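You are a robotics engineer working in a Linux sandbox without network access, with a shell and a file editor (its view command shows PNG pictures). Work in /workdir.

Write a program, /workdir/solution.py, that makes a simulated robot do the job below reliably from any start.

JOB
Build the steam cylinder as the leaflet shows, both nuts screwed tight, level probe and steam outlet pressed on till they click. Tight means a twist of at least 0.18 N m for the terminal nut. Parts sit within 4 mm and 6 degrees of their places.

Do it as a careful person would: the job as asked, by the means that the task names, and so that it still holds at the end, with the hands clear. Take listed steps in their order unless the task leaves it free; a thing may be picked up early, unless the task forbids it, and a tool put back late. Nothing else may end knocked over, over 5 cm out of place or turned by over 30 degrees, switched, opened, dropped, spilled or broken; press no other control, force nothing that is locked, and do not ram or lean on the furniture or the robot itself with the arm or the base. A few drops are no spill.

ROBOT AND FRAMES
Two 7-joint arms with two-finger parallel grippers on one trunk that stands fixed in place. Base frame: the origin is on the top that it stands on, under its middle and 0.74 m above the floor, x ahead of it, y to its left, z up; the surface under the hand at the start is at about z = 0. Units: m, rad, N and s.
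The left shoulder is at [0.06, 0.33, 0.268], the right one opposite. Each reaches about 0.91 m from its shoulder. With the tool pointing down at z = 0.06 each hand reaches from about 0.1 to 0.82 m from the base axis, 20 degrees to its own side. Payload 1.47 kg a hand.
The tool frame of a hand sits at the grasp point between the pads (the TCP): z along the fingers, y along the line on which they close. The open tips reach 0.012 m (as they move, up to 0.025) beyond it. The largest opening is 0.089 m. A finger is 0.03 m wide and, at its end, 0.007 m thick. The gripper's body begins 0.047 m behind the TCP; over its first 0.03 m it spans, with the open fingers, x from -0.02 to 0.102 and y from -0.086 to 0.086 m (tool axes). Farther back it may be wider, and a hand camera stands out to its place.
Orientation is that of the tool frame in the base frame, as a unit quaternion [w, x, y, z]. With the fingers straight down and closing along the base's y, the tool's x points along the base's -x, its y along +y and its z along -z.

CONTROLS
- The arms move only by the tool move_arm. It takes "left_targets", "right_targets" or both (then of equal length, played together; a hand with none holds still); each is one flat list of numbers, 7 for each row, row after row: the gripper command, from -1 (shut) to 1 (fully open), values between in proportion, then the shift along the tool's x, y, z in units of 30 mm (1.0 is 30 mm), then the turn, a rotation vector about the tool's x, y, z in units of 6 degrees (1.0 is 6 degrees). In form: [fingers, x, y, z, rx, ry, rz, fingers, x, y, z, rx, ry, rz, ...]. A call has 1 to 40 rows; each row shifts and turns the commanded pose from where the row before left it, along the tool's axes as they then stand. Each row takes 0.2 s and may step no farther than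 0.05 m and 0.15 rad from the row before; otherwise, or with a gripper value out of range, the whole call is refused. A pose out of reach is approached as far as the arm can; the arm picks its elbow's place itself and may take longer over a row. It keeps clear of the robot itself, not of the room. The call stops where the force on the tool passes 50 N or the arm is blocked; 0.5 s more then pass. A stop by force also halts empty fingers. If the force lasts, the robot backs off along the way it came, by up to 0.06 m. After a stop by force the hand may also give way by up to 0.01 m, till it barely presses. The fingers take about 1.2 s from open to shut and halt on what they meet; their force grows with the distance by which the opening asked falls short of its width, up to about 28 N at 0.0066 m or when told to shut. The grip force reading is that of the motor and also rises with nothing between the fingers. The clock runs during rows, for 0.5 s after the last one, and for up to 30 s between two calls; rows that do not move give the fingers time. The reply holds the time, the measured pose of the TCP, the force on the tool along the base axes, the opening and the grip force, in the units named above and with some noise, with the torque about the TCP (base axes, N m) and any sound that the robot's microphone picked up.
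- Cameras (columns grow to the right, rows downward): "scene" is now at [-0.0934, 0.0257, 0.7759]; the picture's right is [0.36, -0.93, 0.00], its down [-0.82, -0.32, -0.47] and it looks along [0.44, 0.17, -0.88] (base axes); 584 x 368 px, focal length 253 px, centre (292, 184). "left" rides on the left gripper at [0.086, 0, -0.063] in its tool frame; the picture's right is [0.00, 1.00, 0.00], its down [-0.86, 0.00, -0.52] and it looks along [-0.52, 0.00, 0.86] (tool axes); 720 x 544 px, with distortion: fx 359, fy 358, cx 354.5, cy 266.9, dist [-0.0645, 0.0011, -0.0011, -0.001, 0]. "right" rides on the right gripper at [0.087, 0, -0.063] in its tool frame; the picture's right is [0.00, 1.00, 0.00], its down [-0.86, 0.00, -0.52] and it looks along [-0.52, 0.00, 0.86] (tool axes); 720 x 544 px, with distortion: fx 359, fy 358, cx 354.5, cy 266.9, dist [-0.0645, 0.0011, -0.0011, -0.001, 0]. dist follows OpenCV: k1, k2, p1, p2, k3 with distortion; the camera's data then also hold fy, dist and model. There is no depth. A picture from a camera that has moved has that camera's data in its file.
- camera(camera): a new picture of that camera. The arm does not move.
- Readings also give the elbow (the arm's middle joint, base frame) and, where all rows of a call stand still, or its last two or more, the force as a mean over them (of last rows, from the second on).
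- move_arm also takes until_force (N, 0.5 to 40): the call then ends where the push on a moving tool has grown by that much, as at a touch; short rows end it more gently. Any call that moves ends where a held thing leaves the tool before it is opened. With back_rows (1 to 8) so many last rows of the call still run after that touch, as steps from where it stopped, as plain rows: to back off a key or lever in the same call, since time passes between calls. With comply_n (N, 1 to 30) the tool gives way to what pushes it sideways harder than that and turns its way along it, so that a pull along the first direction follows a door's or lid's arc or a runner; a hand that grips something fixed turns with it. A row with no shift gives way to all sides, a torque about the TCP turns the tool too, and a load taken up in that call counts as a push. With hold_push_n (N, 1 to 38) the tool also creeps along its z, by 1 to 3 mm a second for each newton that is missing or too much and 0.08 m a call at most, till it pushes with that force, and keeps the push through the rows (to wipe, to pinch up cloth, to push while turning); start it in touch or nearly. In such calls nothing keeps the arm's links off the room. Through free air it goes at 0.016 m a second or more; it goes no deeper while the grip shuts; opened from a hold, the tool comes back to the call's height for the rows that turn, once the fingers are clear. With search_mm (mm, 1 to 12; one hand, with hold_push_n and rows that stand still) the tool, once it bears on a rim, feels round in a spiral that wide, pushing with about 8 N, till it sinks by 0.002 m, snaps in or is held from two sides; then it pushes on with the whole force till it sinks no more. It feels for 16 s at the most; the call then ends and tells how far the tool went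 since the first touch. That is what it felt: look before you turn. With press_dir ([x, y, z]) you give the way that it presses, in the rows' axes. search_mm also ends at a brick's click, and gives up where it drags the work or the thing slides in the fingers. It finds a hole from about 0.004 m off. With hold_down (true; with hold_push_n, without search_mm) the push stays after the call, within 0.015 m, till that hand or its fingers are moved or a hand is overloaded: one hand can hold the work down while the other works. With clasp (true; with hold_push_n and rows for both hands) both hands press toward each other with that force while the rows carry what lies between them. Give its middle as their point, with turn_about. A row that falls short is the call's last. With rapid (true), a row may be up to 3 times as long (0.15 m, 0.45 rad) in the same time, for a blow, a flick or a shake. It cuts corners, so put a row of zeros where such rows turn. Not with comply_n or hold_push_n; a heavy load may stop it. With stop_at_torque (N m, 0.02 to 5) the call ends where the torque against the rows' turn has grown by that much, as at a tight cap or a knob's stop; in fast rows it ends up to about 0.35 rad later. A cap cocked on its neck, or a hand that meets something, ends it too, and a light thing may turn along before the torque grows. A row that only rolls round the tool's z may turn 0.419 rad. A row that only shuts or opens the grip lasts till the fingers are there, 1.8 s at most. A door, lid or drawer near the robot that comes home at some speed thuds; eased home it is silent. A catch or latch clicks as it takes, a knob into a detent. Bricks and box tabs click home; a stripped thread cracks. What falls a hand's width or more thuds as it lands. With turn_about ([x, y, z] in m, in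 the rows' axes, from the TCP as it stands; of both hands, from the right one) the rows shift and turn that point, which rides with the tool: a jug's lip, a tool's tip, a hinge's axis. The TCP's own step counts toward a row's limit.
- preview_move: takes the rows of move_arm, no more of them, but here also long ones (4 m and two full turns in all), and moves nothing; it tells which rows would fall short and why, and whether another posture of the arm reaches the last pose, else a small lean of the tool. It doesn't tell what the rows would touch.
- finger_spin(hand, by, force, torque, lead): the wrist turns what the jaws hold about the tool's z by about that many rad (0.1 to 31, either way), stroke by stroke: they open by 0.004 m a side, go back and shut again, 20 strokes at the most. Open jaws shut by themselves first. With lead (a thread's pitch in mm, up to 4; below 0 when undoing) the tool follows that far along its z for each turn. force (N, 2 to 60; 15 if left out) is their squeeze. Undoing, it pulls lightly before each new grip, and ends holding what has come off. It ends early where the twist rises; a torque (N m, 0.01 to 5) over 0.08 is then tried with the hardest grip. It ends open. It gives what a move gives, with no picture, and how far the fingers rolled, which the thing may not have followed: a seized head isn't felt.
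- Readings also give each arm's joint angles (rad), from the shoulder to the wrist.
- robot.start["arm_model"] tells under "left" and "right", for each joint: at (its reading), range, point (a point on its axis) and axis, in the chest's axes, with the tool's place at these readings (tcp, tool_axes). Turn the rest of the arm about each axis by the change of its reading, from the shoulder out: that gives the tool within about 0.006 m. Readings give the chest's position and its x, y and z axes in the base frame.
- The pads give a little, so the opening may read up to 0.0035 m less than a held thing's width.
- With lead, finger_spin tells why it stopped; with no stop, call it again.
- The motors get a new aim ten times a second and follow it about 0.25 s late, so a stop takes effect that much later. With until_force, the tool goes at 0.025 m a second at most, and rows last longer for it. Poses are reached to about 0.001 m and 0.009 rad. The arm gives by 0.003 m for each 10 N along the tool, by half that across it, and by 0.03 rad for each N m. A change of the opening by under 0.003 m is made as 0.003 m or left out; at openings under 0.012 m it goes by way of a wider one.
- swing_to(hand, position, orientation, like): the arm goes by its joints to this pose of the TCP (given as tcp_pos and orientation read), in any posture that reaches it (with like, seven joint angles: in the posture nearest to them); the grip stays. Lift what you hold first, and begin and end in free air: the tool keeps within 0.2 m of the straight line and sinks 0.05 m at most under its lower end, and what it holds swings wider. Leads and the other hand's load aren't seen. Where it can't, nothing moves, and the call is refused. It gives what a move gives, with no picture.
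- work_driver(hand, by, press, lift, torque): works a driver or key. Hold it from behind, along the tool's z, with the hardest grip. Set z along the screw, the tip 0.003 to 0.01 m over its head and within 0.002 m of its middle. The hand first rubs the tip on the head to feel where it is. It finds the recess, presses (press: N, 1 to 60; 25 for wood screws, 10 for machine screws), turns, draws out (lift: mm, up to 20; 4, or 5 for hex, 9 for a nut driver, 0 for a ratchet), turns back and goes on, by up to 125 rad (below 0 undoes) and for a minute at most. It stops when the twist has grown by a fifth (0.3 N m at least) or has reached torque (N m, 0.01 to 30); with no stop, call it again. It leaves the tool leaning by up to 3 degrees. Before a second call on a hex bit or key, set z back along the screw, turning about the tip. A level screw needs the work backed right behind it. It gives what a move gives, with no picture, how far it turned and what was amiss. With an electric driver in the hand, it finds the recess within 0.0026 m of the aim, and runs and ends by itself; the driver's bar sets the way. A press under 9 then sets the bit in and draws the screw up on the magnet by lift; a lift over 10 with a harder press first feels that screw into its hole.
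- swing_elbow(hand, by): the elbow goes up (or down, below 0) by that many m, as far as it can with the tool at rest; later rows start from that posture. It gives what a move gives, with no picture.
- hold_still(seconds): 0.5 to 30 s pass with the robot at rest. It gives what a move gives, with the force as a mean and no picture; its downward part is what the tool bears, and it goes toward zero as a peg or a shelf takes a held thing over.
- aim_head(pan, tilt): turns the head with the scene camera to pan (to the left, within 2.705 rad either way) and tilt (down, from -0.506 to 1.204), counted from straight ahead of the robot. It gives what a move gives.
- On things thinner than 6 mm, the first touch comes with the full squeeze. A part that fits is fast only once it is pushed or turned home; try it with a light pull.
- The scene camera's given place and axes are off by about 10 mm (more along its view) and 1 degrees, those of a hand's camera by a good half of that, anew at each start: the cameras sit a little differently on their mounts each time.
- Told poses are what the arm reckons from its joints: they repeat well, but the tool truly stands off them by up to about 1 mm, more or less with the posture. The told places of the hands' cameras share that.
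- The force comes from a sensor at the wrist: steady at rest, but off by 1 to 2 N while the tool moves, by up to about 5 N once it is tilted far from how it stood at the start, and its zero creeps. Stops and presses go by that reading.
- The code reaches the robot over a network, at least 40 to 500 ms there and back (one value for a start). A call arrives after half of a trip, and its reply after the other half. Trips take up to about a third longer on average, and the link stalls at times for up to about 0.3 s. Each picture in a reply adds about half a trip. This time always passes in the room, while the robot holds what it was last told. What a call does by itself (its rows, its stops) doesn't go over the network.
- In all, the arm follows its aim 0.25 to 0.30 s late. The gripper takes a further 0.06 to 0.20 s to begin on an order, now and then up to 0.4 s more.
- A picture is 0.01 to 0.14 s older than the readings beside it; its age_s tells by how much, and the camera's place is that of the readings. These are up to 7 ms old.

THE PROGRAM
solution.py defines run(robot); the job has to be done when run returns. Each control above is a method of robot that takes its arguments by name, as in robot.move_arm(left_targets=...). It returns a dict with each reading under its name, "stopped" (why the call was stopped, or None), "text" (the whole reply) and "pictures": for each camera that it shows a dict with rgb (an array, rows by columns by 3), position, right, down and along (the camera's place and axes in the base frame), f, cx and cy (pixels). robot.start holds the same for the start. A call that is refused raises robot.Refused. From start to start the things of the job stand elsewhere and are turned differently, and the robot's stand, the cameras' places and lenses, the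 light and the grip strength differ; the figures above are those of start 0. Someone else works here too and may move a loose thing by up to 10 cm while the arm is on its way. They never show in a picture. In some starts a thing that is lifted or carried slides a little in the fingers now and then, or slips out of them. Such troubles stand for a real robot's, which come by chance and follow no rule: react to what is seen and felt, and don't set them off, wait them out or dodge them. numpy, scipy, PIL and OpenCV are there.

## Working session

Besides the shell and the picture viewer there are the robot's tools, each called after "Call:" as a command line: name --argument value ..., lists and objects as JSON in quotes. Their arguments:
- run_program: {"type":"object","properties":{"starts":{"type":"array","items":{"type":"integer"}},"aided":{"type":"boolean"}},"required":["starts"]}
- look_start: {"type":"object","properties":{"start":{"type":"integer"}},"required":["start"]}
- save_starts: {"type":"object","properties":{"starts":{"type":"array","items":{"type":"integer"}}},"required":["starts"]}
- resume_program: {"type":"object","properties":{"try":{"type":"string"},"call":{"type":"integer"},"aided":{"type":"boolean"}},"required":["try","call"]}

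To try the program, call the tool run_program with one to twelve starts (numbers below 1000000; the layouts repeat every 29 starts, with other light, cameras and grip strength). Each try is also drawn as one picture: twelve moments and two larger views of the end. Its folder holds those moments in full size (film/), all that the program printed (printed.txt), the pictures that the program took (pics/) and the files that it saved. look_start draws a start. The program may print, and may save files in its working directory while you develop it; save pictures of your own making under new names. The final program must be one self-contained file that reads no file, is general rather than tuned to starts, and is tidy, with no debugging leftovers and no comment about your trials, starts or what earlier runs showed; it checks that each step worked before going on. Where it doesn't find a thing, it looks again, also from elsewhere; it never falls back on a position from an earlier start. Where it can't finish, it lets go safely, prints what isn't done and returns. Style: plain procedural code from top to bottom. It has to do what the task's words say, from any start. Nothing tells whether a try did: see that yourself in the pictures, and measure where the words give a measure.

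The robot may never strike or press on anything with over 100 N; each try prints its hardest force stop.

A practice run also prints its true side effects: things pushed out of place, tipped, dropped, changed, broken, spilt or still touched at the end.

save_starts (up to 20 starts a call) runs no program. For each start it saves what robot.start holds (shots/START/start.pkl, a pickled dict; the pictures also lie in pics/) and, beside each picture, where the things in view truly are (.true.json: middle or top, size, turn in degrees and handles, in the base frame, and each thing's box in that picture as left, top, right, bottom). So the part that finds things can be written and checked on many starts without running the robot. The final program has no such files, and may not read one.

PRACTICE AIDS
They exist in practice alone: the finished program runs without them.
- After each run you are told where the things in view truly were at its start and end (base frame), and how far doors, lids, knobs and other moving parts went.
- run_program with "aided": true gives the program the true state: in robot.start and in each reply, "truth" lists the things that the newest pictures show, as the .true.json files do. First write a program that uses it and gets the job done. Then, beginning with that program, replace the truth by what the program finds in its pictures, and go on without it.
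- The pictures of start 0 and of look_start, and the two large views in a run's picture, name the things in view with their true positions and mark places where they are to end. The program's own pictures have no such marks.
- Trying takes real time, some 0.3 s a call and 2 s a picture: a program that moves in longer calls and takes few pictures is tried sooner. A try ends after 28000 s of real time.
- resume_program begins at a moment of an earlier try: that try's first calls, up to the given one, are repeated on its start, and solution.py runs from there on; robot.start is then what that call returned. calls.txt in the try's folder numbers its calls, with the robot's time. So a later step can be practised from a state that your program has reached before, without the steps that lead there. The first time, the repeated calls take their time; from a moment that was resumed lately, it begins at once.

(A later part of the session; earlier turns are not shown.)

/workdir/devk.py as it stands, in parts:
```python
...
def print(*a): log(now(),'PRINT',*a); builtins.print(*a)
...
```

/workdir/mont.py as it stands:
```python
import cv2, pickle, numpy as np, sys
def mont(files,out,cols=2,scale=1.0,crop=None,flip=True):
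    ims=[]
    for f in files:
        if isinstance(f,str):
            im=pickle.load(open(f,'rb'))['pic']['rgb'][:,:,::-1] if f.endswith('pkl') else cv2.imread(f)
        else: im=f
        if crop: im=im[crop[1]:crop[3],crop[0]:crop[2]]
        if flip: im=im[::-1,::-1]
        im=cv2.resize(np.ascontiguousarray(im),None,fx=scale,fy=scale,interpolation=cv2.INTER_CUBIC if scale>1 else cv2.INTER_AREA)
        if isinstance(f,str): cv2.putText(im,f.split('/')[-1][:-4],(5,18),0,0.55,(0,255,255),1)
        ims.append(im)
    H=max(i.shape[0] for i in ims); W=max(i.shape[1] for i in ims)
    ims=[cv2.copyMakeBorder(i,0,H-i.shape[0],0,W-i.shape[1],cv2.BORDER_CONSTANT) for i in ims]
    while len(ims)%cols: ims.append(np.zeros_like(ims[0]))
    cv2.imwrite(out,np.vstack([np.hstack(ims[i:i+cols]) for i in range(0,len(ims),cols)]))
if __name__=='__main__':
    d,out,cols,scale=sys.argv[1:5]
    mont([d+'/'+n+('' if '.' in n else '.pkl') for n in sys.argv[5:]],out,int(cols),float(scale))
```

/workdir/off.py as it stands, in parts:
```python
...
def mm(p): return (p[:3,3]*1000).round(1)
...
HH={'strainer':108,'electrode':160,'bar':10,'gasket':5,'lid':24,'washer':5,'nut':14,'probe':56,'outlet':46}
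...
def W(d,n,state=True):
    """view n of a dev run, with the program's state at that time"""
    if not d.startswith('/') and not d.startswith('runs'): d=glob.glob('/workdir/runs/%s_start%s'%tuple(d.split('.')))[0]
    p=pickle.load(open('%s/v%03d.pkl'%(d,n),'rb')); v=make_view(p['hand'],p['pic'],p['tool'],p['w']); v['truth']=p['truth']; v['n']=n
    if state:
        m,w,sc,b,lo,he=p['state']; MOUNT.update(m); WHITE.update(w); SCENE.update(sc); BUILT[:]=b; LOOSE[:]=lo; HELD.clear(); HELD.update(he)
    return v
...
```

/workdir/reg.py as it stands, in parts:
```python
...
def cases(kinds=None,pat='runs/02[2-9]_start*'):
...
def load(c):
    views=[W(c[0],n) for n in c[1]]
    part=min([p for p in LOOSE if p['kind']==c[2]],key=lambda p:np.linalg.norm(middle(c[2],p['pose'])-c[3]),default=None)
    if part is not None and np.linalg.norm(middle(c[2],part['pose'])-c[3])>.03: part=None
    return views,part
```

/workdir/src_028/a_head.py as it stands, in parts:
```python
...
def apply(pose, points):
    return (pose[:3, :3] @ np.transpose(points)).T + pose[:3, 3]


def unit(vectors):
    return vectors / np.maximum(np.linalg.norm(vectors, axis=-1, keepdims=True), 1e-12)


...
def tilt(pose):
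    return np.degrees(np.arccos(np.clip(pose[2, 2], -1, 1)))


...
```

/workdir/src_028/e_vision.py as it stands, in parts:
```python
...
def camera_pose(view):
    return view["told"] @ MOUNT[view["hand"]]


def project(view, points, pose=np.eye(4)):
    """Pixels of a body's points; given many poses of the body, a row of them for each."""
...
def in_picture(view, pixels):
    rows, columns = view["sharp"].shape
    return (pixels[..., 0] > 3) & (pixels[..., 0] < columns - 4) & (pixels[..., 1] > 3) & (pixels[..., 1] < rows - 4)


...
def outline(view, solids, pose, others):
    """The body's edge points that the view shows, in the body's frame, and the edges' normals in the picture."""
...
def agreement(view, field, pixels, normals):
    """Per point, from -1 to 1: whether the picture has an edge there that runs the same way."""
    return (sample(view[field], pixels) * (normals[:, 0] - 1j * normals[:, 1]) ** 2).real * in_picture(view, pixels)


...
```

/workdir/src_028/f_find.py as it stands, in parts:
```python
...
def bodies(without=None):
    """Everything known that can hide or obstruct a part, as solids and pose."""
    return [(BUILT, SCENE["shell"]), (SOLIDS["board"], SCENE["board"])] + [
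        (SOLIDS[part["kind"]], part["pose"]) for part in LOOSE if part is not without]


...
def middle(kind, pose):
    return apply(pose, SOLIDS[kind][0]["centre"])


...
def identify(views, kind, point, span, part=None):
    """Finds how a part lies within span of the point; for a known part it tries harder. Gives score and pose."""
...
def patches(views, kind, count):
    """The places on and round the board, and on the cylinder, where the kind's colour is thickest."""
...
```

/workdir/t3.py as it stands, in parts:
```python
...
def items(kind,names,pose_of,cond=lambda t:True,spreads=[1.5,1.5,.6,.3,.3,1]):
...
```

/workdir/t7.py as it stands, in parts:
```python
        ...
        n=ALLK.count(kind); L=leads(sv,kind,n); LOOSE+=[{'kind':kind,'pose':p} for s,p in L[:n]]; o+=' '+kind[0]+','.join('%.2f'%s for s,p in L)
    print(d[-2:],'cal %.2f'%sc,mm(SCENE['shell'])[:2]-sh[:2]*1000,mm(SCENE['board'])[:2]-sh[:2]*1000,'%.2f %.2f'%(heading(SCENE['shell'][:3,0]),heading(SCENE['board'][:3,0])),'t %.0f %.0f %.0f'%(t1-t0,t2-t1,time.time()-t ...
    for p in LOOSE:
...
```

```bash
cd /workdir && sed -n '108,122p' runs/028_start146/log.txt | cut -c1-250; grep -E "#41[6-9] |#42[0-6] " runs/028_start146/calls.log | cut -c1-260; echo; grep -E "stock|lead.*washer|identify.*washer" runs/028_start161/log.txt | cut -c1-260;  sed -n '76,108p' runs/028_start161/log.txt | cut -c1-200
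```

```text
 928.6   54 #384   identify v80,81 0.42 nut [175.5, 97.5, 13.1] t90.0 h165 ERR [1.5, -0.5, 0.1] true t90 y75
 928.6   58 #384   grasp left y-195 l0 [168.7, 93.4, 34.4] w 0.0256 open 0.0396 pad [0.0, 0.0, 22.4]
 949.4   58 #390   follow v82 0.48 d [-1.3, 0.4, 0.0] nut [174.2, 97.9, 12.8] t90.0 h165 ERR [0.2, -0.1, -0.2] true t90 y75
 954.3   58 #392   lay down at [439.5, -235.9, 24.8] t90
 959.5   58 #394   NOSWING left [448.3, -227.1, 294.6] y45 l0
 963.0   58 #395   NOSWING left [448.3, -227.1, 294.6] y45 l0
 967.4   59 #398   grip v83 0.3 d [0.0, -0.2, -3.3] [-0.0, -0.0, -0.1] w 0.026 nut [444.5, -230.9, 57.4] t90.1 h45 ERR [-2.5, -1.9, 3.4] true t90 y-161 PRIOR  [-2.3, -1.4, 0.7] 
 976.1   59 #402   PREVIEW left [448.2, -227.0, 285.0] y45 l0 left hand would fall short: row 5 (row 5: the arm is stretched; short by 0.02 m and 0.0 rad; no clear posture reaches the last pose from here; it does with the tool turned by [-0.192, -0.1
 989.4   59 #409   identify v84,85 0.43 nut [449.7, -231.9, 25.3] t90.0 h47 ERR [1.7, -0.9, 0.3] true t90 y135
 989.4   60 #409   grasp left y47 l-68 [461.6, -219.3, 39.6] w 0.0256 open 0.0396 pad [-8.0, 0.0, 19.8]
1003.3   60 #416   follow v86 0.34 d [-2.5, 0.9, 0.0] nut [447.2, -231.0, 24.8] t90.0 h47 ERR [-0.8, 0.0, -0.2] true t90 y135
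1008.3   60 #418   lay down at [445.9, -229.6, 12.0] t0
1014.0   60 #421   grip v87 0.54 d [0.0, 0.1, 0.1] [-0.2, 0.0, 0.1] w 0.0252 nut [446.3, -229.3, 55.2] t0.1 h15 ERR [-1.7, -0.3, 1.2] true t1 y29 PRIOR  [-1.6, -0.3, 1.1] 
    1019.5   60 #424 move_ l  p [431.3, -232.8, 41.2] y15 l22 q [88, 57, -38, 78, 13, 49, -107] F [0.5, 0.3, 2.4] w 0.0343 stops so far: 1, the hardest at 50 N | stopped in row 1 (left hand): the force on the tool passed its limit at 50 N (the readin
1019.5   60 #424 PRINT Trying again: the left hand was stopped: stopped in row 1 (left hand): the force on the tool passed its limit at 50 N (the readings are from after the stop); the commanded pose is now the measured one
1003.3   60 #416 camera left
1006.8   60 #417 move_ l {'until_force': 4} p [459.5, -218.6, 39.6] y47 l-68 q [35, 70, 0, 57, 67, 83, -127] F [-1.0, -1.0, 0.5] w 0.04 
1008.3   60 #418 move_ l  p [459.6, -218.6, 39.7] y46 l-68 q [35, 70, 0, 57, 67, 83, -127] F [-0.9, -1.1, 0.9] w 0.0252 
1010.3   60 #419 move_ l {'until_force': 15} p [458.8, -218.5, 69.4] y46 l-68 q [35, 66, 1, 60, 67, 84, -126] F [-1.1, -1.0, -0.1] w 0.0252 
1014.0   60 #420 move_ l  p [432.0, -233.1, 72.7] y15 l22 q [88, 54, -38, 78, 10, 51, -107] F [0.3, 0.7, 1.9] w 0.0252 
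1014.0   60 #421 camera left
1015.9   60 #422 move_ l {'until_force': 8} p [431.9, -233.5, 58.5] y15 l22 q [88, 55, -37, 78, 11, 50, -106] F [0.5, 0.4, 2.1] w 0.0252 
1018.7   60 #423 move_ l {'until_force': 3} p [431.9, -233.1, 41.6] y15 l22 q [88, 57, -37, 78, 12, 48, -107] F [1.1, 0.6, 2.7] w 0.0252 
1019.5   60 #424 move_ l  p [431.3, -232.8, 41.2] y15 l22 q [88, 57, -38, 78, 13, 49, -107] F [0.5, 0.3, 2.4] w 0.0343 stops so far: 1, the hardest at 50 N | stopped in row 1 (left hand): the force on the tool passed its limit at 50 N (the readings are from af
1022.8   61 #425 move_ l {'until_force': 15} p [431.6, -233.4, 101.2] y15 l22 q [88, 52, -39, 77, 10, 55, -107] F [0.2, 1.0, 2.1] w 0.0328 stops so far: 1, the hardest at 50 N
1025.0   61 #426 move_ l  p [430.6, -233.3, 287.3] y15 l22 q [84, 45, -40, 54, 7, 81, -111] F [0.4, 0.9, 2.1] w 0.0328 stops so far: 1, the hardest at 50 N

  85.0   20 #42   lead 0 v1,2,7,8 0.20 washer [473.9, -309.4, 12.0] t90.0 h73 ERR [153.9, -219.4, -12.0] true t0 y-90
 108.3   22 #50   identify v17,18 0.40 washer [475.7, -363.3, 43.5] t88.5 h-0 ERR [155.7, -273.3, 19.5] true t0 y-90
 108.3   22 #50   lead 1 v1,2,7,8 0.17 washer [327.2, -287.6, 24.0] t90.0 h-91 ERR [7.2, -197.6, 0.0] true t0 y-90
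 128.6   25 #58   identify v19,20 0.34 washer [375.0, -298.9, 26.7] t61.5 h-91 ERR [55.0, -208.9, 2.7] true t0 y-90
 128.6   27 #58 stock 12 of 12 e[431, -30] t1 e[431, -96] t2 s[467, -206] t0 l[440, 322] t0 g[269, 322] t0 b[225, 131] t0 o[115, -48] t101 p[169, -74] t103 w[476, -363] t89 w[375, -299] t62 n[295, 22] t0 n[298, -220] t0
 594.7   48 #273   identify v61,62 0.37 washer [391.0, -297.1, 34.1] t64.0 h-90 ERR [71.0, -207.1, 10.1] true t0 y-90
 661.3   71 #294   identify v69,70 0.54 washer [321.4, -28.0, 23.9] t0.0 h0 ERR [1.4, 2.0, -0.1] true t0 y-90
 661.3   71 #294   lead 1 v65,66,67,68 0.21 washer [432.9, -287.2, 24.0] t90.0 h-90 ERR [112.9, -197.2, 0.0] true t0 y-90
 677.2   74 #302   identify v71,72 0.14 washer [419.7, -289.6, 24.4] t90.0 h-88 ERR [99.7, -199.6, 0.4] true t0 y-90
 677.2   74 #302   lead 2 v65,66,67,68 0.20 washer [400.7, -287.3, 24.1] t90.0 h-92 ERR [80.7, -197.3, 0.1] true t0 y-90
 697.8   76 #310   identify v73,74 0.37 washer [370.1, -291.7, 10.5] t64.9 h-90 ERR [50.1, -201.7, -13.5] true t0 y-90
 697.8   79 #310 stock 6 of 6 o[115, -47] t101 p[169, -74] t104 w[321, -28] t0 w[370, -292] t65 n[295, 22] t0 n[298, -220] t0
 716.7   80 #318   identify v75,76 0.54 washer [321.4, -28.0, 24.2] t0.0 h0 ERR [1.4, 2.0, 0.2] true t0 y-90
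 803.5   84 #354   identify v81,82 0.35 washer [398.4, -289.2, 15.7] t64.9 h-90 ERR [78.4, -199.2, -8.3] true t0 y-90
 858.1   97 #373   identify v89,90 0.48 washer [321.1, -88.2, 24.5] t0.0 h0 ERR [1.1, 1.8, 0.5] true t0 y-90
 858.1   99 #373 stock 5 of 5 o[115, -48] t101 p[169, -74] t103 w[321, -88] t0 n[294, 22] t0 n[298, -220] t0
 871.7  100 #379   identify v91,92 0.47 washer [321.4, -88.3, 24.5] t0.0 h0 ERR [1.4, 1.7, 0.5] true t0 y-90
 594.7   65 #273 STEP 6 washer
 626.5   66 #279   review v63,64 [355.0, 131.6, 0.1] 0.1  [[0.355, 0.131, 0.081]]
 626.5   66 #279   seated v63,64 0.09 None
 661.3   71 #294   identify v69,70 0.54 washer [321.4, -28.0, 23.9] t0.0 h0 ERR [1.4, 2.0, -0.1] true t0 y-90
 661.3   71 #294   lead 1 v65,66,67,68 0.21 washer [432.9, -287.2, 24.0] t90.0 h-90 ERR [112.9, -197.2, 0.0] true t0 y-90
 677.2   74 #302   identify v71,72 0.14 washer [419.7, -289.6, 24.4] t90.0 h-88 ERR [99.7, -199.6, 0.4] true t0 y-90
 677.2   74 #302   lead 2 v65,66,67,68 0.20 washer [400.7, -287.3, 24.1] t90.0 h-92 ERR [80.7, -197.3, 0.1] true t0 y-90
 697.8   76 #310   identify v73,74 0.37 washer [370.1, -291.7, 10.5] t64.9 h-90 ERR [50.1, -201.7, -13.5] true t0 y-90
 697.8   79 #310 stock 6 of 6 o[115, -47] t101 p[169, -74] t104 w[321, -28] t0 w[370, -292] t65 n[295, 22] t0 n[298, -220] t0
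 716.7   80 #318   identify v75,76 0.54 washer [321.4, -28.0, 24.2] t0.0 h0 ERR [1.4, 2.0, 0.2] true t0 y-90
 716.7   80 #318   grasp left y-242 l0 [321.4, -28.0, 43.8] w 0.024 open 0.0380 pad [0.0, 0.0, 20.4]
 729.5   80 #324   follow v77 0.48 d [-2.3, -0.2, -0.0] washer [319.1, -28.1, 23.5] t0.0 h0 ERR [-0.9, 1.9, -0.5] true t0 y-90
 746.4   81 #332   grip v78 0.29 d [-0.0, -0.3, -1.9] [-0.0, 0.0, -0.0] w 0.0224 washer [354.8, 181.2, 209.3] t0.1 h148 ERR [-1.2, 1.2, 0.3] true t0 y-58 PRIOR  [-1.3, 1.0, -1.1] 
 746.4   81 #332   review v78 [354.9, 131.7, 0.8] -0.1  [[0.355, 0.131, 0.081]]
     772.2   81 #338 move_ l {'hold_push_n': 8, 'search_mm': 4} p [353.2, 179.0, 182.8] y-211 l-0 q [25, -25, 2, 149, 1, 56, -5] F [3.4, 4.7, 7.8] w 0.022 the left tool went since the first touch: [-0
 773.1   81 #339   sink True dz -1.0 F [2.0, 6.7, 9.7]
 786.2   81 #346   review v79,80 [354.3, 130.2, 0.5] 0.7  [[0.355, 0.129, 0.081]]
 786.2   81 #346   seated v79,80 0.63 dz -0.1 washer [354.1, 179.7, 164.4] t2.0 h-0 ERR [-0.9, 1.7, -0.6] true t0 y-55
 786.2   81 #346 STEP 7 washer
 803.5   84 #354   identify v81,82 0.35 washer [398.4, -289.2, 15.7] t64.9 h-90 ERR [78.4, -199.2, -8.3] true t0 y-90
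 803.5   91 #354 PRINT Trying again: no way was found to grip the washer
 803.5   91 #354 STEP 7 washer
 826.3   92 #360   review v83,84 [354.1, 130.2, 0.0] 0.4  [[0.355, 0.129, 0.081]]
 826.3   92 #360   seated v83,84 0.09 None
 858.1   97 #373   identify v89,90 0.48 washer [321.1, -88.2, 24.5] t0.0 h0 ERR [1.1, 1.8, 0.5] true t0 y-90
 858.1   99 #373 stock 5 of 5 o[115, -48] t101 p[169, -74] t103 w[321, -88] t0 n[294, 22] t0 n[298, -220] t0
 871.7  100 #379   identify v91,92 0.47 washer [321.4, -88.3, 24.5] t0.0 h0 ERR [1.4, 1.7, 0.5] true t0 y-90
 871.7  100 #379   grasp right y-131 l0 [321.4, -88.3, 43.8] w 0.024 open 0.0380 pad [0.0, 0.0, 20.4]
 878.0  100 #382   follow v93 0.52 d [-0.3, -0.6, -0.0] washer [321.1, -88.9, 23.5] t0.0 h0 ERR [1.1, 1.1, -0.5] true t0 y-90
 895.1  101 #390   grip v94 0.3 d [-0.0, -0.8, -0.9] [-0.1, 0.0, -0.1] w 0.0236 washer [354.1, 80.9, 208.9] t0.2 h-124 ERR [1.1, 0.9, -0.1] true t1 y-87 PRIOR  [2.0, 0.9, -0.4] 
 895.1  101 #390   review v94 [355.7, 130.0, 0.8] 0.5  [[0.355, 0.129, 0.081]]
 901.1  101 #393   sink True dz -0.6 F [0.2, 1.5, 1.8]
 917.4  101 #401   review v95,96 [354.3, 131.0, 0.4] 0.5  [[0.355, 0.129, 0.081]]
```

```bash
cd /workdir && cat off.py | head -60; python3 - <<'E'
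from off import *
ims=[]
for n in (7,8,17,19,73,81):
    v=W('028.161',n); ims.append(v['lens']['rgb'].copy())
mont(ims,'o.png',3,flip=False)
E
```

```text
# offline harness
import pickle,glob,time,sys,os
for f in sorted(glob.glob('/workdir/src/*.py')): exec(compile(open(f).read(),f,'exec'))
np.set_printoptions(suppress=True,precision=2,linewidth=170)
def V(d,n):
    p=pickle.load(open('%s/%s.pkl'%(d,n),'rb')); v=make_view(p.get('hand','right'),p['pic'],p['tool'],p['w']); v['truth']=p['truth']; v['name']=n; return v
def T(d,name): return [t for t in pickle.load(open(d+'/all.pkl','rb')) if name in t['name']]
def mm(p): return (p[:3,3]*1000).round(1)
def overlay(v,bodies,others=[],scale=3,pad=15,crop=True,size=None):
    P=[project(v,outline(v,s,pose,others)[0],pose) for s,pose in bodies]; P=np.vstack(P)
    im=v['lens']['rgb'][:,:,::-1]; x0=y0=0
    if crop and len(P):
        x0,y0=np.maximum(P.min(0)-pad,0).astype(int); x1,y1=(P.max(0)+pad).astype(int); im=im[y0:y1,x0:x1]
    if size: scale=size/max(im.shape[:2])
    im=cv2.resize(im,None,fx=scale,fy=scale,interpolation=cv2.INTER_CUBIC)
    im=(255*(im/255.)**.75).astype(np.uint8)
    for u in P-[x0,y0]: cv2.circle(im,tuple(int(round(((k+.5)*scale-.5)*16)) for k in u),16,(255,0,255),-1,cv2.LINE_AA,4)
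    return im
from mont import mont
DS=sorted(glob.glob('/workdir/runs/017_*'))
def fitdims(build,par,free,data,reaches=(3,2,2),sig=1.5):
    """data: list of [views,pose,spreads,others,(mount)]; per-item pose is refitted together with the dimensions"""
    par=dict(par); par0=dict(par)
    def pts(p,sp,eye):
        out=[edges_of(s,sp,eye) for s in build(p) if s['edges']]; return np.vstack([o[0] for o in out]),np.vstack([o[1] for o in out])
    for reach in reaches:
        A=np.eye(len(free))/sig**2*4; b=np.array([(par0[k]-par[k]) for k in free])/sig**2*4; scs=[]
        for it in data:
            views,pose,spreads,others,mount=it; MOUNT.update(mount); solids=build(par)
            sc,pose=refine(views,solids,pose,spreads,others); it[1]=pose; scs.append(sc)
            sp6=np.r_[np.array(spreads[:3])/1000,np.radians(spreads[3:])]; fr=shift(*apply(pose,solids[0]['centre']))
            J=[];g=[];w=[]
            for v in views:
                cam=camera_pose(v); eye=apply(inverse(pose),cam[:3,3]); sp=4*np.linalg.norm(eye-solids[0]['centre'])/359
                P,D=pts(par,sp,eye); ok=in_sight(v,apply(pose,P),[(solids,pose)]+others); tc=inverse(cam)@pose
                u=project(v,apply(tc,P)); al=unit(project(v,apply(tc,P+1e-4*D))-u); n=np.c_[-al[:,1],al[:,0]]
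                cols=[]
                for k in free:
                    for e in (1e-4,-1e-4):
                        Q=pts({**par,k:par[k]+e},sp,eye)[0]
                        if Q.shape==P.shape: break
                    cols.append(((project(v,apply(tc,Q))-u)*n).sum(1)/e)
                for way in np.eye(6): cols.append(((project(v,apply(inverse(cam)@fr@nudge(.01*way*sp6)@inverse(fr)@pose,P))-u)*n).sum(1)/.01)
                gap,tr=nearest_edges(v,u[ok],n[ok],reach); J.append(np.array(cols).T[ok]); g.append(gap); w.append(tr/(1+(gap/(.5*reach))**2))
            J=np.vstack(J);g=np.concatenate(g);w=np.concatenate(w); H=(J.T*w)@J; r=(J.T*w)@g; k=len(free)
            Hi=np.linalg.inv(H[k:,k:]+np.eye(6)); A+=H[:k,:k]-H[:k,k:]@Hi@H[k:,:k]; b+=r[:k]-H[:k,k:]@Hi@r[k:]
        d=np.linalg.solve(A,b)
        for k,x in zip(free,d): par[k]+=x
    print('score %.2f'%np.mean(scs),{k:(round(float(par[k]),2),round(float(s),2)) for k,s in zip(free,np.sqrt(np.diag(np.linalg.inv(A))))})
    return par
def CAL(d): 
    c=pickle.load(open('cal.pkl','rb')); return {h:c[d,h] for h in HANDS}
HH={'strainer':108,'electrode':160,'bar':10,'gasket':5,'lid':24,'washer':5,'nut':14,'probe':56,'outlet':46}
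def compare(kind,pose,truth):
    c=apply(pose,[0,0,HH[kind]/2000]); ts=[t for t in truth if kind in t['name']]
    if not ts: return '%s: no truth'%kind,0
    t=min(ts,key=lambda t:np.linalg.norm(c-t['centre'])); e=(c-t['centre'])*1000
    if t['tilt']>20 and t['tilt']<160: dy=wrapped(heading(pose[:3,2])-t['yaw']-90,180)
    elif kind in('lid','bar','electrode'): dy=wrapped(heading(pose[:3,0])-t['yaw']-(0 if kind=='electrode' else 90),360 if kind=='lid' else 180)
    else: dy=0
```

View /workdir/o.png

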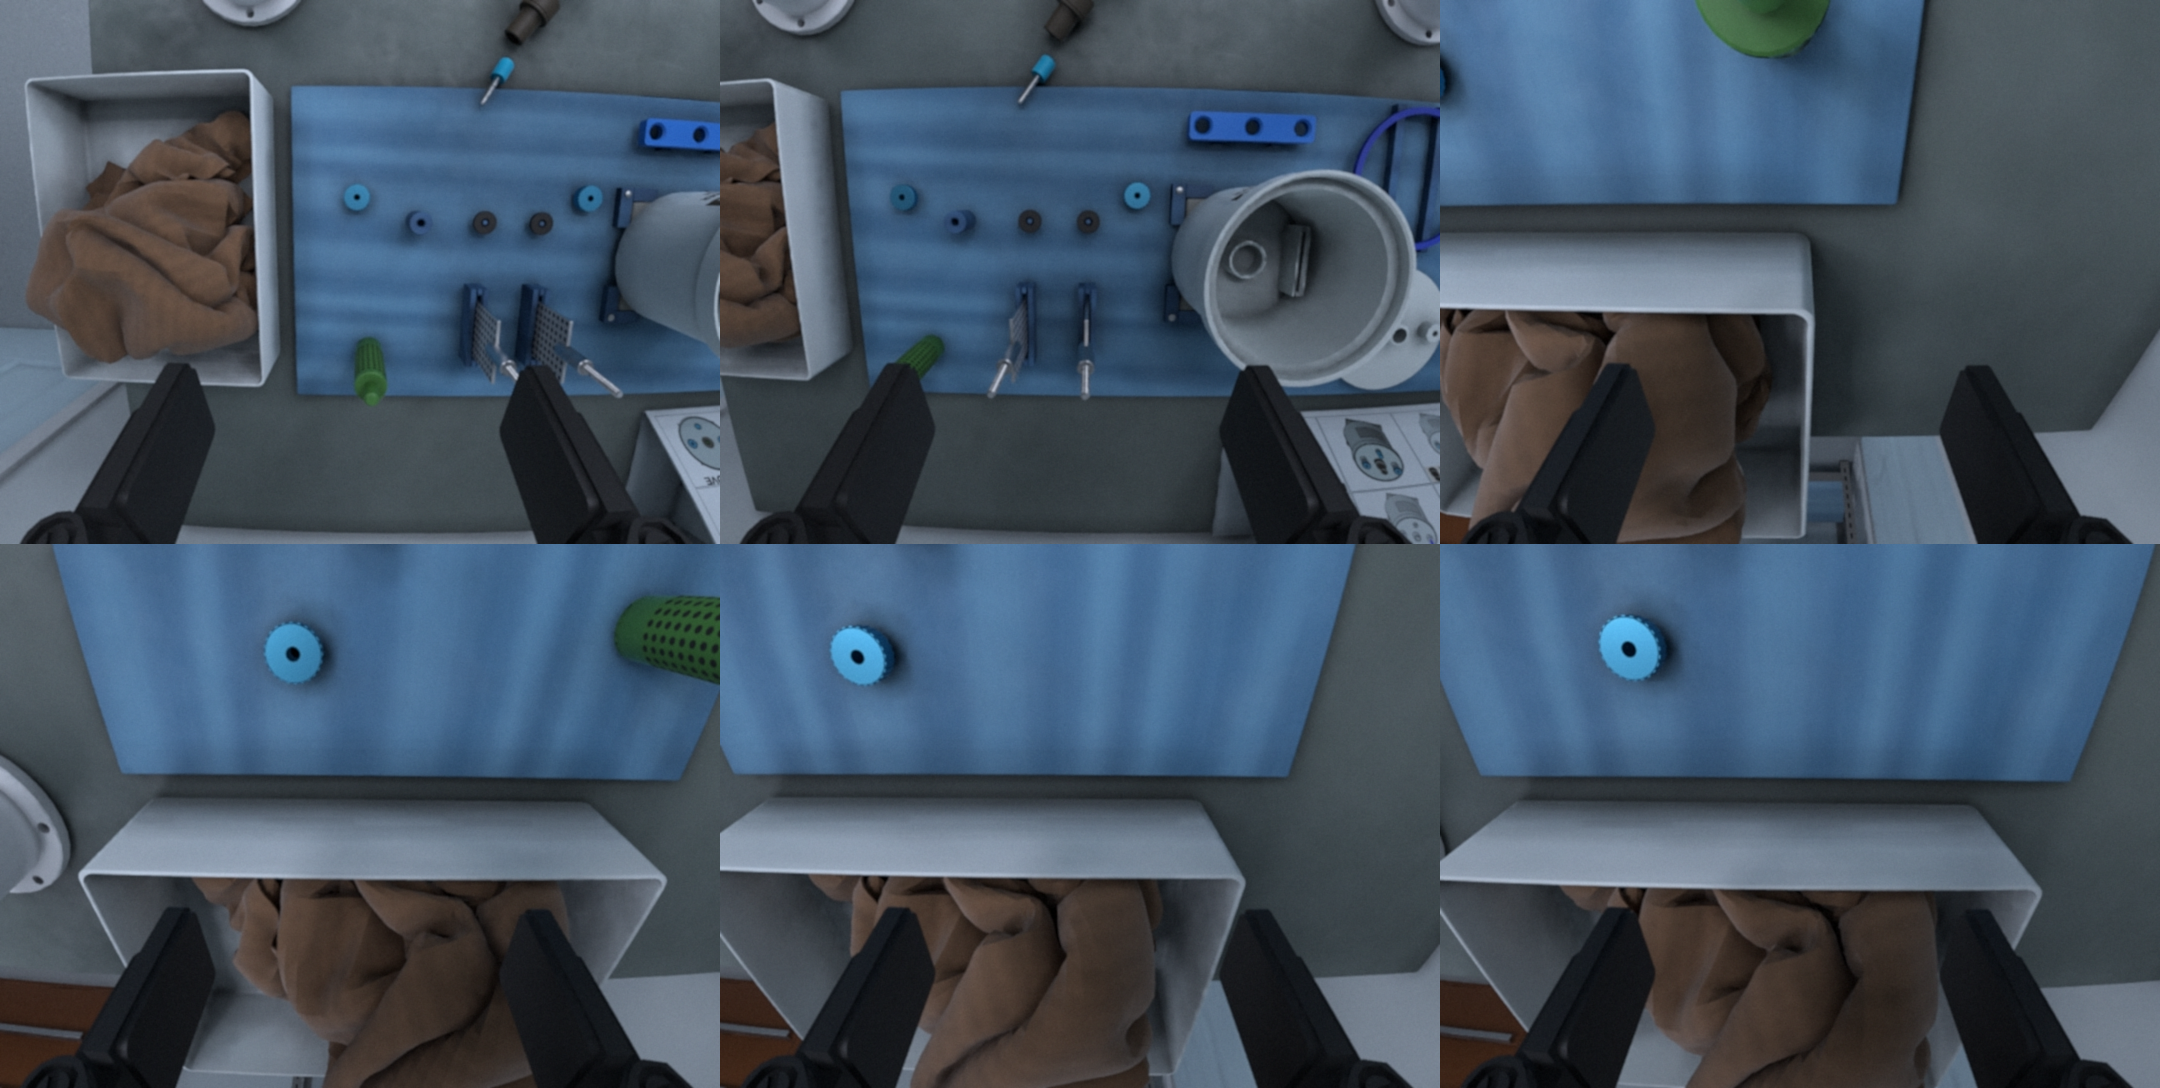

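```bash
cd /workdir && cat t21.py; cat reg.py; cat t39.py; sed -n 60,90p off.py
```

```text
from reg import *
import collections
S=collections.defaultdict(list); n=0; t0=time.time(); used=[0]
sh0=shaken; OUT=[]
def shaken(*a): r=sh0(*a); OUT.append(r[1]); return r
for c in list(cases(pat='runs/02[3-6]_start*'))[int(sys.argv[1])::2]:
    views,part=load(c); k=c[2]; OUT.clear()
    s,pose=identify(views,k,c[3],.014,part); n+=1
    t=min([t for t in views[-1]['truth'] if k in t['name']],key=lambda t:np.linalg.norm(c[3]-t['centre']),default=None)
    e=np.linalg.norm(apply(pose,[0,0,HH[k]/2000])-t['centre'])*1000 if t else 0
    if abs(tilt(pose)-c[5])>8 or e>4: print('WRONG',c[0][5:],c[1],k,c[5],'t%.0f e%.1f s%.2f old %.2f'%(tilt(pose),e,s,c[6]))
    elif any(p is pose for p in OUT): print('shaken',c[0][5:],c[1],k,c[5],'t%.0f e%.1f s%.2f old %.2f'%(tilt(pose),e,s,c[6]))
    S[k].append(s)
print({k:(len(a),np.percentile(a,[0,10,50]).round(2).tolist()) for k,a in S.items()},'%.0f s'%(time.time()-t0))
# regression set of close identifications from dev runs
from off import *
import re
def cases(kinds=None,pat='runs/02[2-9]_start*'):
    for d in sorted(glob.glob(pat)):
        if not os.path.exists(d+'/log.txt'): continue
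        for l in open(d+'/log.txt'):
            m=re.search(r'identify v([\d,]+) ([\d.]+) (\w+) \[([^\]]*)\] t(\S+) h(\S+) ERR \[([^\]]*)\] true t(\d+)',l)
            if m and (not kinds or m.group(3) in kinds):
                e=np.array(eval(m.group(7)))
                if np.linalg.norm(e)<15 and os.path.exists('%s/v%03d.pkl'%(d,int(m.group(1).split(',')[0]))):
                    yield d,[int(x) for x in m.group(1).split(',')],m.group(3),np.array(eval(m.group(4)))/1000,float(m.group(5)),int(m.group(8)),float(m.group(2))
def load(c):
    views=[W(c[0],n) for n in c[1]]
    part=min([p for p in LOOSE if p['kind']==c[2]],key=lambda p:np.linalg.norm(middle(c[2],p['pose'])-c[3]),default=None)
    if part is not None and np.linalg.norm(middle(c[2],part['pose'])-c[3])>.03: part=None
    return views,part
from off import *
C=pickle.load(open('odd.pkl','rb')); ok=0;t0=time.time(); o=[]
for d,k,a,b,t in C[int(sys.argv[1])::2]:
    if t['tilt']==180: continue
    views=[W(d,a),W(d,b)]; rng=np.random.default_rng(a); c=np.array(t['centre'])
    LOOSE[:]=[p for p in LOOSE if not(p['kind']==k and np.linalg.norm(middle(k,p['pose'])-c)<.09)]
    pt=c+np.r_[rng.normal(size=2)*{'lid':.015,'gasket':.01}.get(k,.004),0]
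    good=lambda p:np.linalg.norm(apply(p,[0,0,HH[k]/2000])-c)<.0035 and min(abs(tilt(p)-t['tilt']),abs(180-tilt(p)-t['tilt']) if k in('washer','bar','gasket') else 99)<6
    part={'kind':k,'pose':identify(views,k,pt,SPANS.get(k,.012))[1]}
    s,p=identify(views,k,middle(k,part['pose']),.014,part); ok+=good(p)
    o.append('%s %d %s %d %.2f %s'%(d[5:8]+'.'+d[14:],a,k,t['tilt'],s,('OK' if good(p) else 'BAD t%.0f'%tilt(p))+' g%.0f'%(support_gap(k,p)*1000)))
print('; '.join(o)); print(ok,len(o),'%.0f s'%(time.time()-t0))
    else: dy=0
    bad=np.linalg.norm(e)>2.5 or abs(tilt(pose)-t['tilt'])>5 or abs(dy)>4
    return '%s e%s tilt %.0f/%d dyaw %.1f'%(kind,e.round(1).tolist(),tilt(pose),t['tilt'],dy),bad
ALLK=['lid','gasket','bar','strainer','electrode','electrode','outlet','probe','washer','washer','nut','nut']
def STATE(d):
    m,w,sc,lo=pickle.load(open('/workdir/st%s.pkl'%d[-2:],'rb')); MOUNT.update(m); WHITE.update(w); SCENE.update(sc); BUILT[:]=SOLIDS['shell']; LOOSE[:]=lo
def W(d,n,state=True):
    """view n of a dev run, with the program's state at that time"""
    if not d.startswith('/') and not d.startswith('runs'): d=glob.glob('/workdir/runs/%s_start%s'%tuple(d.split('.')))[0]
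    p=pickle.load(open('%s/v%03d.pkl'%(d,n),'rb')); v=make_view(p['hand'],p['pic'],p['tool'],p['w']); v['truth']=p['truth']; v['n']=n
    if state:
        m,w,sc,b,lo,he=p['state']; MOUNT.update(m); WHITE.update(w); SCENE.update(sc); BUILT[:]=b; LOOSE[:]=lo; HELD.clear(); HELD.update(he)
    return v
def label(im,t): cv2.putText(im,str(t),(3,14),0,.5,(0,255,255),1); return im
```

```bash
cd /workdir && cat > t46.py <<'E'
# true and false fits: score against 'pinned'
from reg import *
import collections
DIRS=np.array([np.cos(np.arange(0,np.pi,.26)),np.sin(np.arange(0,np.pi,.26))])
def pinned(views,solids,pose,others):
    matched,total=0,2
    for view in views:
        points,normals=outline(view,solids,pose,others)
        weights=(unit(normals@camera_pose(view)[:2,:2].T)@DIRS)**4
        matched=matched+agreement(view,'sharp',project(view,points,pose),normals)@weights
        total=total+weights.sum(0)
    return (matched/total).min()
mode=sys.argv[1]; R=[]
cs=list(cases(pat='runs/028_start*')); rng=np.random.default_rng(1)
if mode=='true':
    for c in cs:
        views,part=load(c); k=c[2]
        s,pose=identify(views,k,c[3],.014,part)
        R.append((k,round(tilt(pose)),s,pinned(views,SOLIDS[k],pose,bodies(part))))
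    for d,k,a,b,t in pickle.load(open('odd.pkl','rb')):
        if t['tilt']==180: continue
        views=[W(d,a),W(d,b)]; c=np.array(t['centre'])
        LOOSE[:]=[p for p in LOOSE if not(p['kind']==k and np.linalg.norm(middle(k,p['pose'])-c)<.09)]
        part={'kind':k,'pose':identify(views,k,c,SPANS.get(k,.012))[1]}
        s,p=identify(views,k,middle(k,part['pose']),.014,part)
        if np.linalg.norm(apply(p,[0,0,HH[k]/2000])-c)<.0035: print('odd',k,t['tilt'],'%.2f %.2f'%(s,pinned(views,SOLIDS[k],p,bodies())))
else:
    for a,b in((17,18),(19,20),(61,62),(73,74),(81,82)):
        views=[W('028.161',a),W('028.161',b)]
        pt=apply(views[0]['tool'],[0,0,.12]); pt[2]=.02
        part={'kind':'washer','pose':identify(views,'washer',pt,.012)[1]}
        LOOSE[:]=[p for p in LOOSE if p['kind']!='washer']
        s,p=identify(views,'washer',pt,.014,part); print(a,mm(p),round(tilt(p)),'%.2f %.2f'%(s,pinned(views,SOLIDS['washer'],p,bodies())))
    t0=time.time()
    while time.time()-t0<420:
        c=cs[rng.integers(len(cs))]; views,_=load(c); k=rng.choice(['washer','washer','outlet','nut','probe','electrode','bar','strainer'])
        for v in views: v.pop('ground',None)
        pts=[p for p in patches(views,'plate' if k=='electrode' else k,5) if all(np.linalg.norm((p-t['centre'])[:2])>.07 for t in views[-1]['truth'] if k in t['name'])]
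        if not pts: continue
        pt=pts[rng.integers(len(pts))]; s0,p=identify(views,k,pt,SPANS.get(k,.012))
        if p is None or s0<.08: continue
        part={'kind':k,'pose':p}; s,p=identify(views,k,middle(k,p),.014,part)
        if p is not None:
            R.append((k,round(tilt(p)),s,pinned(views,SOLIDS[k],p,bodies())))
            if s>.2: print(c[0][5:],c[1],k,mm(p),'t%d %.2f %.2f'%R[-1][1:],flush=True)
S=collections.defaultdict(list)
for k,t,s,p in R: S[k].append((s,p))
for k,a in S.items(): print(k,len(a),'score',np.percentile(np.array(a)[:,0],[0,10,50,90,100]),'pinned',np.percentile(np.array(a)[:,1],[0,10,50,90,100]))
E
(timeout 570 python3 t46.py true > a.txt 2>&1 &) ; timeout 560 python3 t46.py false > b.txt 2>&1; cat a.txt b.txt
```

```text
17 [ 477.7 -325.9   12.4] 90 0.30 -0.61
19 [ 338.1 -286.9   24.3] 90 0.11 -0.17
61 [ 391.6 -299.1   35. ] 116 0.37 -0.05
73 [ 449.4 -301.    27.8] 119 0.32 -0.06
81 [ 397.5 -298.    32.8] 119 0.34 -0.04
028_start146 [47, 48] washer [302.4 383.9 118.8] t33 0.76 -0.06
028_start169 [40, 41] washer [446.9 321.2  52.1] t115 0.32 0.39
028_start168 [27, 28] nut [413.4 -51.2   8.2] t112 0.31 0.00
028_start167 [85, 86] probe [273.8 -66.7  93.4] t59 0.44 0.47
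028_start167 [23, 24] washer [189.7 -83.9  35.4] t57 0.34 0.03
028_start152 [57, 58] nut [237.9 218.9  30.7] t150 0.20 -0.25
028_start159 [50, 51] washer [ 245.7 -368.3   -5. ] t49 0.39 -0.34
028_start169 [89, 90] electrode [490.5 -90.8  31.8] t123 0.32 -0.21
028_start152 [15, 16] electrode [531.6 116.2  34.3] t139 0.76 -0.30
028_start159 [69, 70] electrode [ 434.4 -443.   -54.1] t86 0.47 -0.75
028_start165 [27, 28] nut [441.  740.   16.2] t161 0.57 -0.53
028_start160 [13, 14] probe [241.7  14.2  34.2] t126 0.32 -0.20
028_start168 [97, 98] nut [232.3 317.1  37.4] t158 0.36 -0.39
028_start166 [49, 50] probe [ 758.7  229.9 -131.7] t52 0.32 0.33
028_start168 [27, 28] nut [419.8 -52.2   5.5] t112 0.32 0.00
028_start160 [15, 16] washer [ 381.5 -287.2   22.5] t75 0.39 -0.02
028_start167 [105, 106] washer [ 576.3 -190.3   10.2] t102 0.41 0.00
028_start167 [65, 66] washer [210.7 -70.1  24.2] t90 0.27 0.37
028_start168 [33, 34] washer [206.1 400.  -72.4] t104 0.33 0.00
028_start158 [49, 50] nut [459.6  42.7  14.8] t24 0.53 -0.08
028_start167 [93, 94] strainer [308.1 217.5 155.7] t151 0.64 0.39
028_start166 [49, 50] nut [229.8 217.5   8.9] t38 0.44 -0.34
028_start161 [49, 50] washer [230.8 558.    8.5] t29 0.38 -0.14
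028_start152 [97, 98] washer [ 252.9 -267.7   -5. ] t50 0.40 -0.37
028_start159 [25, 26] electrode [324.4 132.3  70.5] t2 0.63 0.60
028_start168 [49, 50] washer [636.1   7.7  12. ] t90 0.55 -0.32
028_start167 [73, 74] nut [205.4 129.7  15.7] t24 0.22 0.16
028_start166 [80, 81] washer [ 353.2 -264.6  -13.5] t79 0.43 -0.13
028_start146 [15, 16] electrode [433.3 120.5 145. ] t129 0.39 0.03
028_start163 [42, 43] nut [426.1 671.    5.4] t21 0.63 -0.48
028_start165 [37, 38] washer [106.8 -42.8 -10.6] t90 0.66 -0.08
028_start159 [108, 109] washer [ 200.  -365.6   -6.9] t68 0.40 -0.02
028_start166 [110, 111] washer [ 226.3 -240.5   11.8] t90 0.44 -0.22
028_start160 [27, 28] washer [543.1 423.1   3.2] t102 0.51 -0.39
028_start161 [69, 70] electrode [584.6  21.9  66.3] t120 0.32 0.07
028_start161 [27, 28] washer [564.8 236.1 -62.2] t77 0.55 -0.44
028_start160 [15, 16] washer [ 313.8 -287.1   22.8] t75 0.38 -0.06
028_start146 [59, 60] washer [117.3 278.    8.6] t23 0.45 -0.50
028_start159 [71, 72] washer [ 181.4 -188.7   17.2] t99 0.32 -0.19
028_start166 [43, 44] probe [270.4  73.9  66.6] t69 0.43 0.34
028_start169 [89, 90] electrode [457.7 130.7  50.3] t112 0.57 -0.34
028_start152 [13, 14] nut [478.7  58.4  77.7] t132 0.58 -0.20
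028_start152 [97, 98] washer [ 96.3 181.5  12. ] t90 0.24 -0.01
028_start161 [91, 92] nut [229.7 152.7  30.4] t150 0.47 -0.18
028_start159 [89, 90] electrode [236.8  88.   53.2] t110 0.45 0.16
028_start167 [45, 46] washer [512.6  15.9  24. ] t90 0.55 -0.37
028_start166 [76, 77] electrode [ 233.6 -276.5  -51.2] t89 0.36 -0.28
028_start159 [15, 16] washer [ 283.6 -363.1    8.5] t126 0.42 -0.31
028_start167 [53, 54] electrode [ 251.1 -170.    52.2] t118 0.50 -0.48
028_start159 [108, 109] washer [ 235.2 -356.8   14.3] t68 0.43 -0.19
028_start169 [102, 103] electrode [249.7  74.   46. ] t112 0.46 -0.18
028_start168 [21, 22] electrode [334.8 208.2 167.6] t111 0.49 -0.30
028_start160 [33, 34] electrode [ 431.9 -261.    30. ] t97 0.46 -0.58
028_start146 [31, 32] washer [443.6 307.3  31.4] t112 0.35 0.31
028_start161 [13, 14] electrode [ 224.9 -304.8  -33.1] t78 0.46 -0.48
028_start159 [104, 105] nut [295.  226.2  30.7] t156 0.56 -0.38
028_start152 [63, 64] nut [287.4 598.6  42.5] t165 0.68 -0.28
028_start158 [101, 102] washer [ 424.9 -237.4   22.3] t75 0.40 -0.15
028_start158 [37, 38] electrode [ 460.5 -334.7   25.2] t94 0.23 0.14
028_start167 [13, 14] washer [112.2 271.2  12. ] t90 0.20 0.01
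028_start163 [95, 96] washer [527.4 -56.9 -74.7] t89 0.50 -0.27
028_start152 [105, 106] electrode [215.3 -12.4   1.3] t90 0.73 -0.23
028_start146 [19, 20] washer [443.7 292.9  35.1] t67 0.36 0.38
028_start158 [27, 28] electrode [ 274.9 -280.5   -5.2] t90 0.35 -0.36
028_start165 [33, 34] probe [212.6   4.1  20.1] t90 0.21 0.15
028_start168 [37, 38] washer [ 416.4 -238.5   25.9] t106 0.38 -0.25
028_start163 [108, 109] washer [ 261.9 -271.3   -2.7] t131 0.40 -0.24
028_start165 [37, 38] washer [121.3 -43.3  -8. ] t90 0.55 -0.13
028_start161 [27, 28] washer [564.6 251.2 -42. ] t103 0.49 -0.44
028_start160 [37, 38] washer [ 250.3 -316.1    4.5] t131 0.37 -0.28
028_start160 [13, 14] washer [ 380.8 -287.    23.1] t75 0.41 -0.04
028_start146 [71, 72] nut [ 401.8 -168.7  111.7] t130 0.61 -0.08
028_start168 [43, 44] washer [ 84.6 567.2 -53.8] t90 0.30 0.00
028_start165 [71, 72] washer [ 355.4 -190.4   23.7] t90 0.37 -0.19
028_start169 [80, 81] washer [ 252.5 -257.7   15.9] t86 0.40 -0.16
028_start161 [43, 44] nut [157.2 -67.7  19.3] t154 0.23 -0.19
028_start169 [15, 16] washer [ 513.6 -248.9    5.9] t124 0.31 -0.15
028_start169 [110, 111] washer [ 422.4 -329.  -125.9] t118 0.51 -0.25
028_start152 [15, 16] electrode [ 202.9 -316.9  -28.3] t69 0.64 0.19
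028_start146 [41, 42] probe [166.7 117.6  10.9] t72 0.39 0.35
028_start146 [31, 32] nut [396.  -39.2  18.1] t49 0.31 0.13
028_start146 [94, 95] washer [ 244.1 -307.4   11.3] t68 0.36 -0.27
028_start169 [40, 41] washer [442.8 356.8  28.2] t66 0.31 0.30
028_start163 [70, 71] nut [239.1 382.6  30.3] t157 0.71 -0.35
028_start159 [37, 38] nut [277.6 288.5  29.5] t139 0.42 -0.32
028_start169 [40, 41] nut [431.9 662.6   8.6] t21 0.65 -0.55
028_start152 [93, 94] washer [257.5 -68.7  71.3] t40 0.54 -0.05
028_start152 [57, 58] electrode [  17.1 -106.7   14.9] t94 0.60 0.06
028_start167 [45, 46] washer [ 541.3 -162.4   12. ] t90 0.27 0.00
028_start168 [89, 90] washer [ 256.7 -260.3    1.5] t49 0.40 -0.27
028_start161 [131, 132] electrode [ 97.  362.2  14.8] t94 0.51 0.00
028_start161 [75, 76] electrode [ 396.2 -245.5   37.1] t85 0.42 -0.26
028_start161 [106, 107] washer [561.8 183.2  -6. ] t37 0.53 -0.30
028_start161 [106, 107] bar [444.4 -36.3  36.4] t77 0.51 -0.16
028_start163 [70, 71] washer [-27.7 352.5 -62.6] t33 0.49 -0.36
028_start167 [55, 56] washer [502.5  26.   24. ] t90 0.51 -0.34
028_start158 [27, 28] electrode [ 208.1 -269.9   14.4] t94 0.20 -0.30
028_start152 [51, 52] electrode [152.2 350.1  37.3] t130 0.31 -0.01
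028_start169 [21, 22] washer [442.5 356.8  31.8] t112 0.34 0.35
washer 62 score [0.   0.13 0.38 0.54 0.76] pinned [-0.5  -0.35 -0.12  0.15  0.39]
nut 25 score [0.09 0.14 0.36 0.64 0.71] pinned [-0.55 -0.44 -0.18  0.14  0.39]
probe 21 score [0.06 0.08 0.15 0.39 0.44] pinned [-0.2  -0.16  0.04  0.34  0.47]
electrode 33 score [0.12 0.16 0.36 0.62 0.76] pinned [-0.75 -0.45 -0.01  0.16  0.6 ]
strainer 2 score [0.1  0.16 0.37 0.58 0.64] pinned [-0.17 -0.12  0.11  0.33  0.39]
bar 2 score [0.18 0.21 0.34 0.47 0.51] pinned [-0.44 -0.41 -0.3  -0.19 -0.16]
outlet 1 score [0.17 0.17 0.17 0.17 0.17] pinned [0.21 0.21 0.21 0.21 0.21]
```

```bash
cd /workdir && sleep 20; cat a.txt; pgrep -af t46
```

```text
9754 timeout 570 python3 t46.py true
```

```bash
cd /workdir && pkill -f t46; cat > t47.py <<'E'
# collect true and false fits
from reg import *
mode=sys.argv[1]; R=[]
cs=list(cases(pat='runs/028_start*')); rng=np.random.default_rng(2)
def add(tag,d,ns,k,pt,s,p,part): R.append(dict(tag=tag,d=d,ns=ns,k=k,pt=pt,s=s,p=p,loose=[q for q in LOOSE if q is not part])); pickle.dump(R,open('fits_%s.pkl'%mode,'wb'))
if mode=='true':
    for c in cs:
        views,part=load(c); k=c[2]
        s,pose=identify(views,k,c[3],.014,None); add('true',c[0],c[1],k,c[3],s,pose,part)
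    for d,k,a,b,t in pickle.load(open('odd.pkl','rb')):
        if t['tilt']==180: continue
        views=[W(d,a),W(d,b)]; c=np.array(t['centre'])
        LOOSE[:]=[p for p in LOOSE if not(p['kind']==k and np.linalg.norm(middle(k,p['pose'])-c)<.09)]
        part={'kind':k,'pose':identify(views,k,c,SPANS.get(k,.012))[1]}
        s,p=identify(views,k,middle(k,part['pose']),.014,part)
        if np.linalg.norm(apply(p,[0,0,HH[k]/2000])-c)<.0035: add('odd',d,[a,b],k,middle(k,part['pose']),s,p,None)
else:
    t0=time.time()
    while time.time()-t0<540:
        c=cs[rng.integers(len(cs))]; views,_=load(c); k=str(rng.choice(['washer','outlet','nut','probe','electrode','bar','strainer']))
        pts=[p for p in patches(views,'plate' if k=='electrode' else k,5) if all(np.linalg.norm((p-t['centre'])[:2])>.1 for t in views[-1]['truth'] if k in t['name'])]
        pts=[p for p in pts if all(in_picture(v,project(v,p)) and np.linalg.norm(camera_pose(v)[:3,3]-p)<.3 for v in views)]
        if not pts: continue
        pt=pts[rng.integers(len(pts))]; s0,p=identify(views,k,pt,SPANS.get(k,.012))
        if p is None or s0<.06: continue
        part={'kind':k,'pose':p}; pt=middle(k,p); s,p=identify(views,k,pt,.014,part)
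        if p is not None: add('false',c[0],c[1],k,pt,s,p,None)
E
(python3 t47.py true > a.txt 2>&1 &) ; timeout 575 python3 t47.py false > b.txt 2>&1; cat a.txt b.txt; pgrep -af t47
```

```text
(no output)
```

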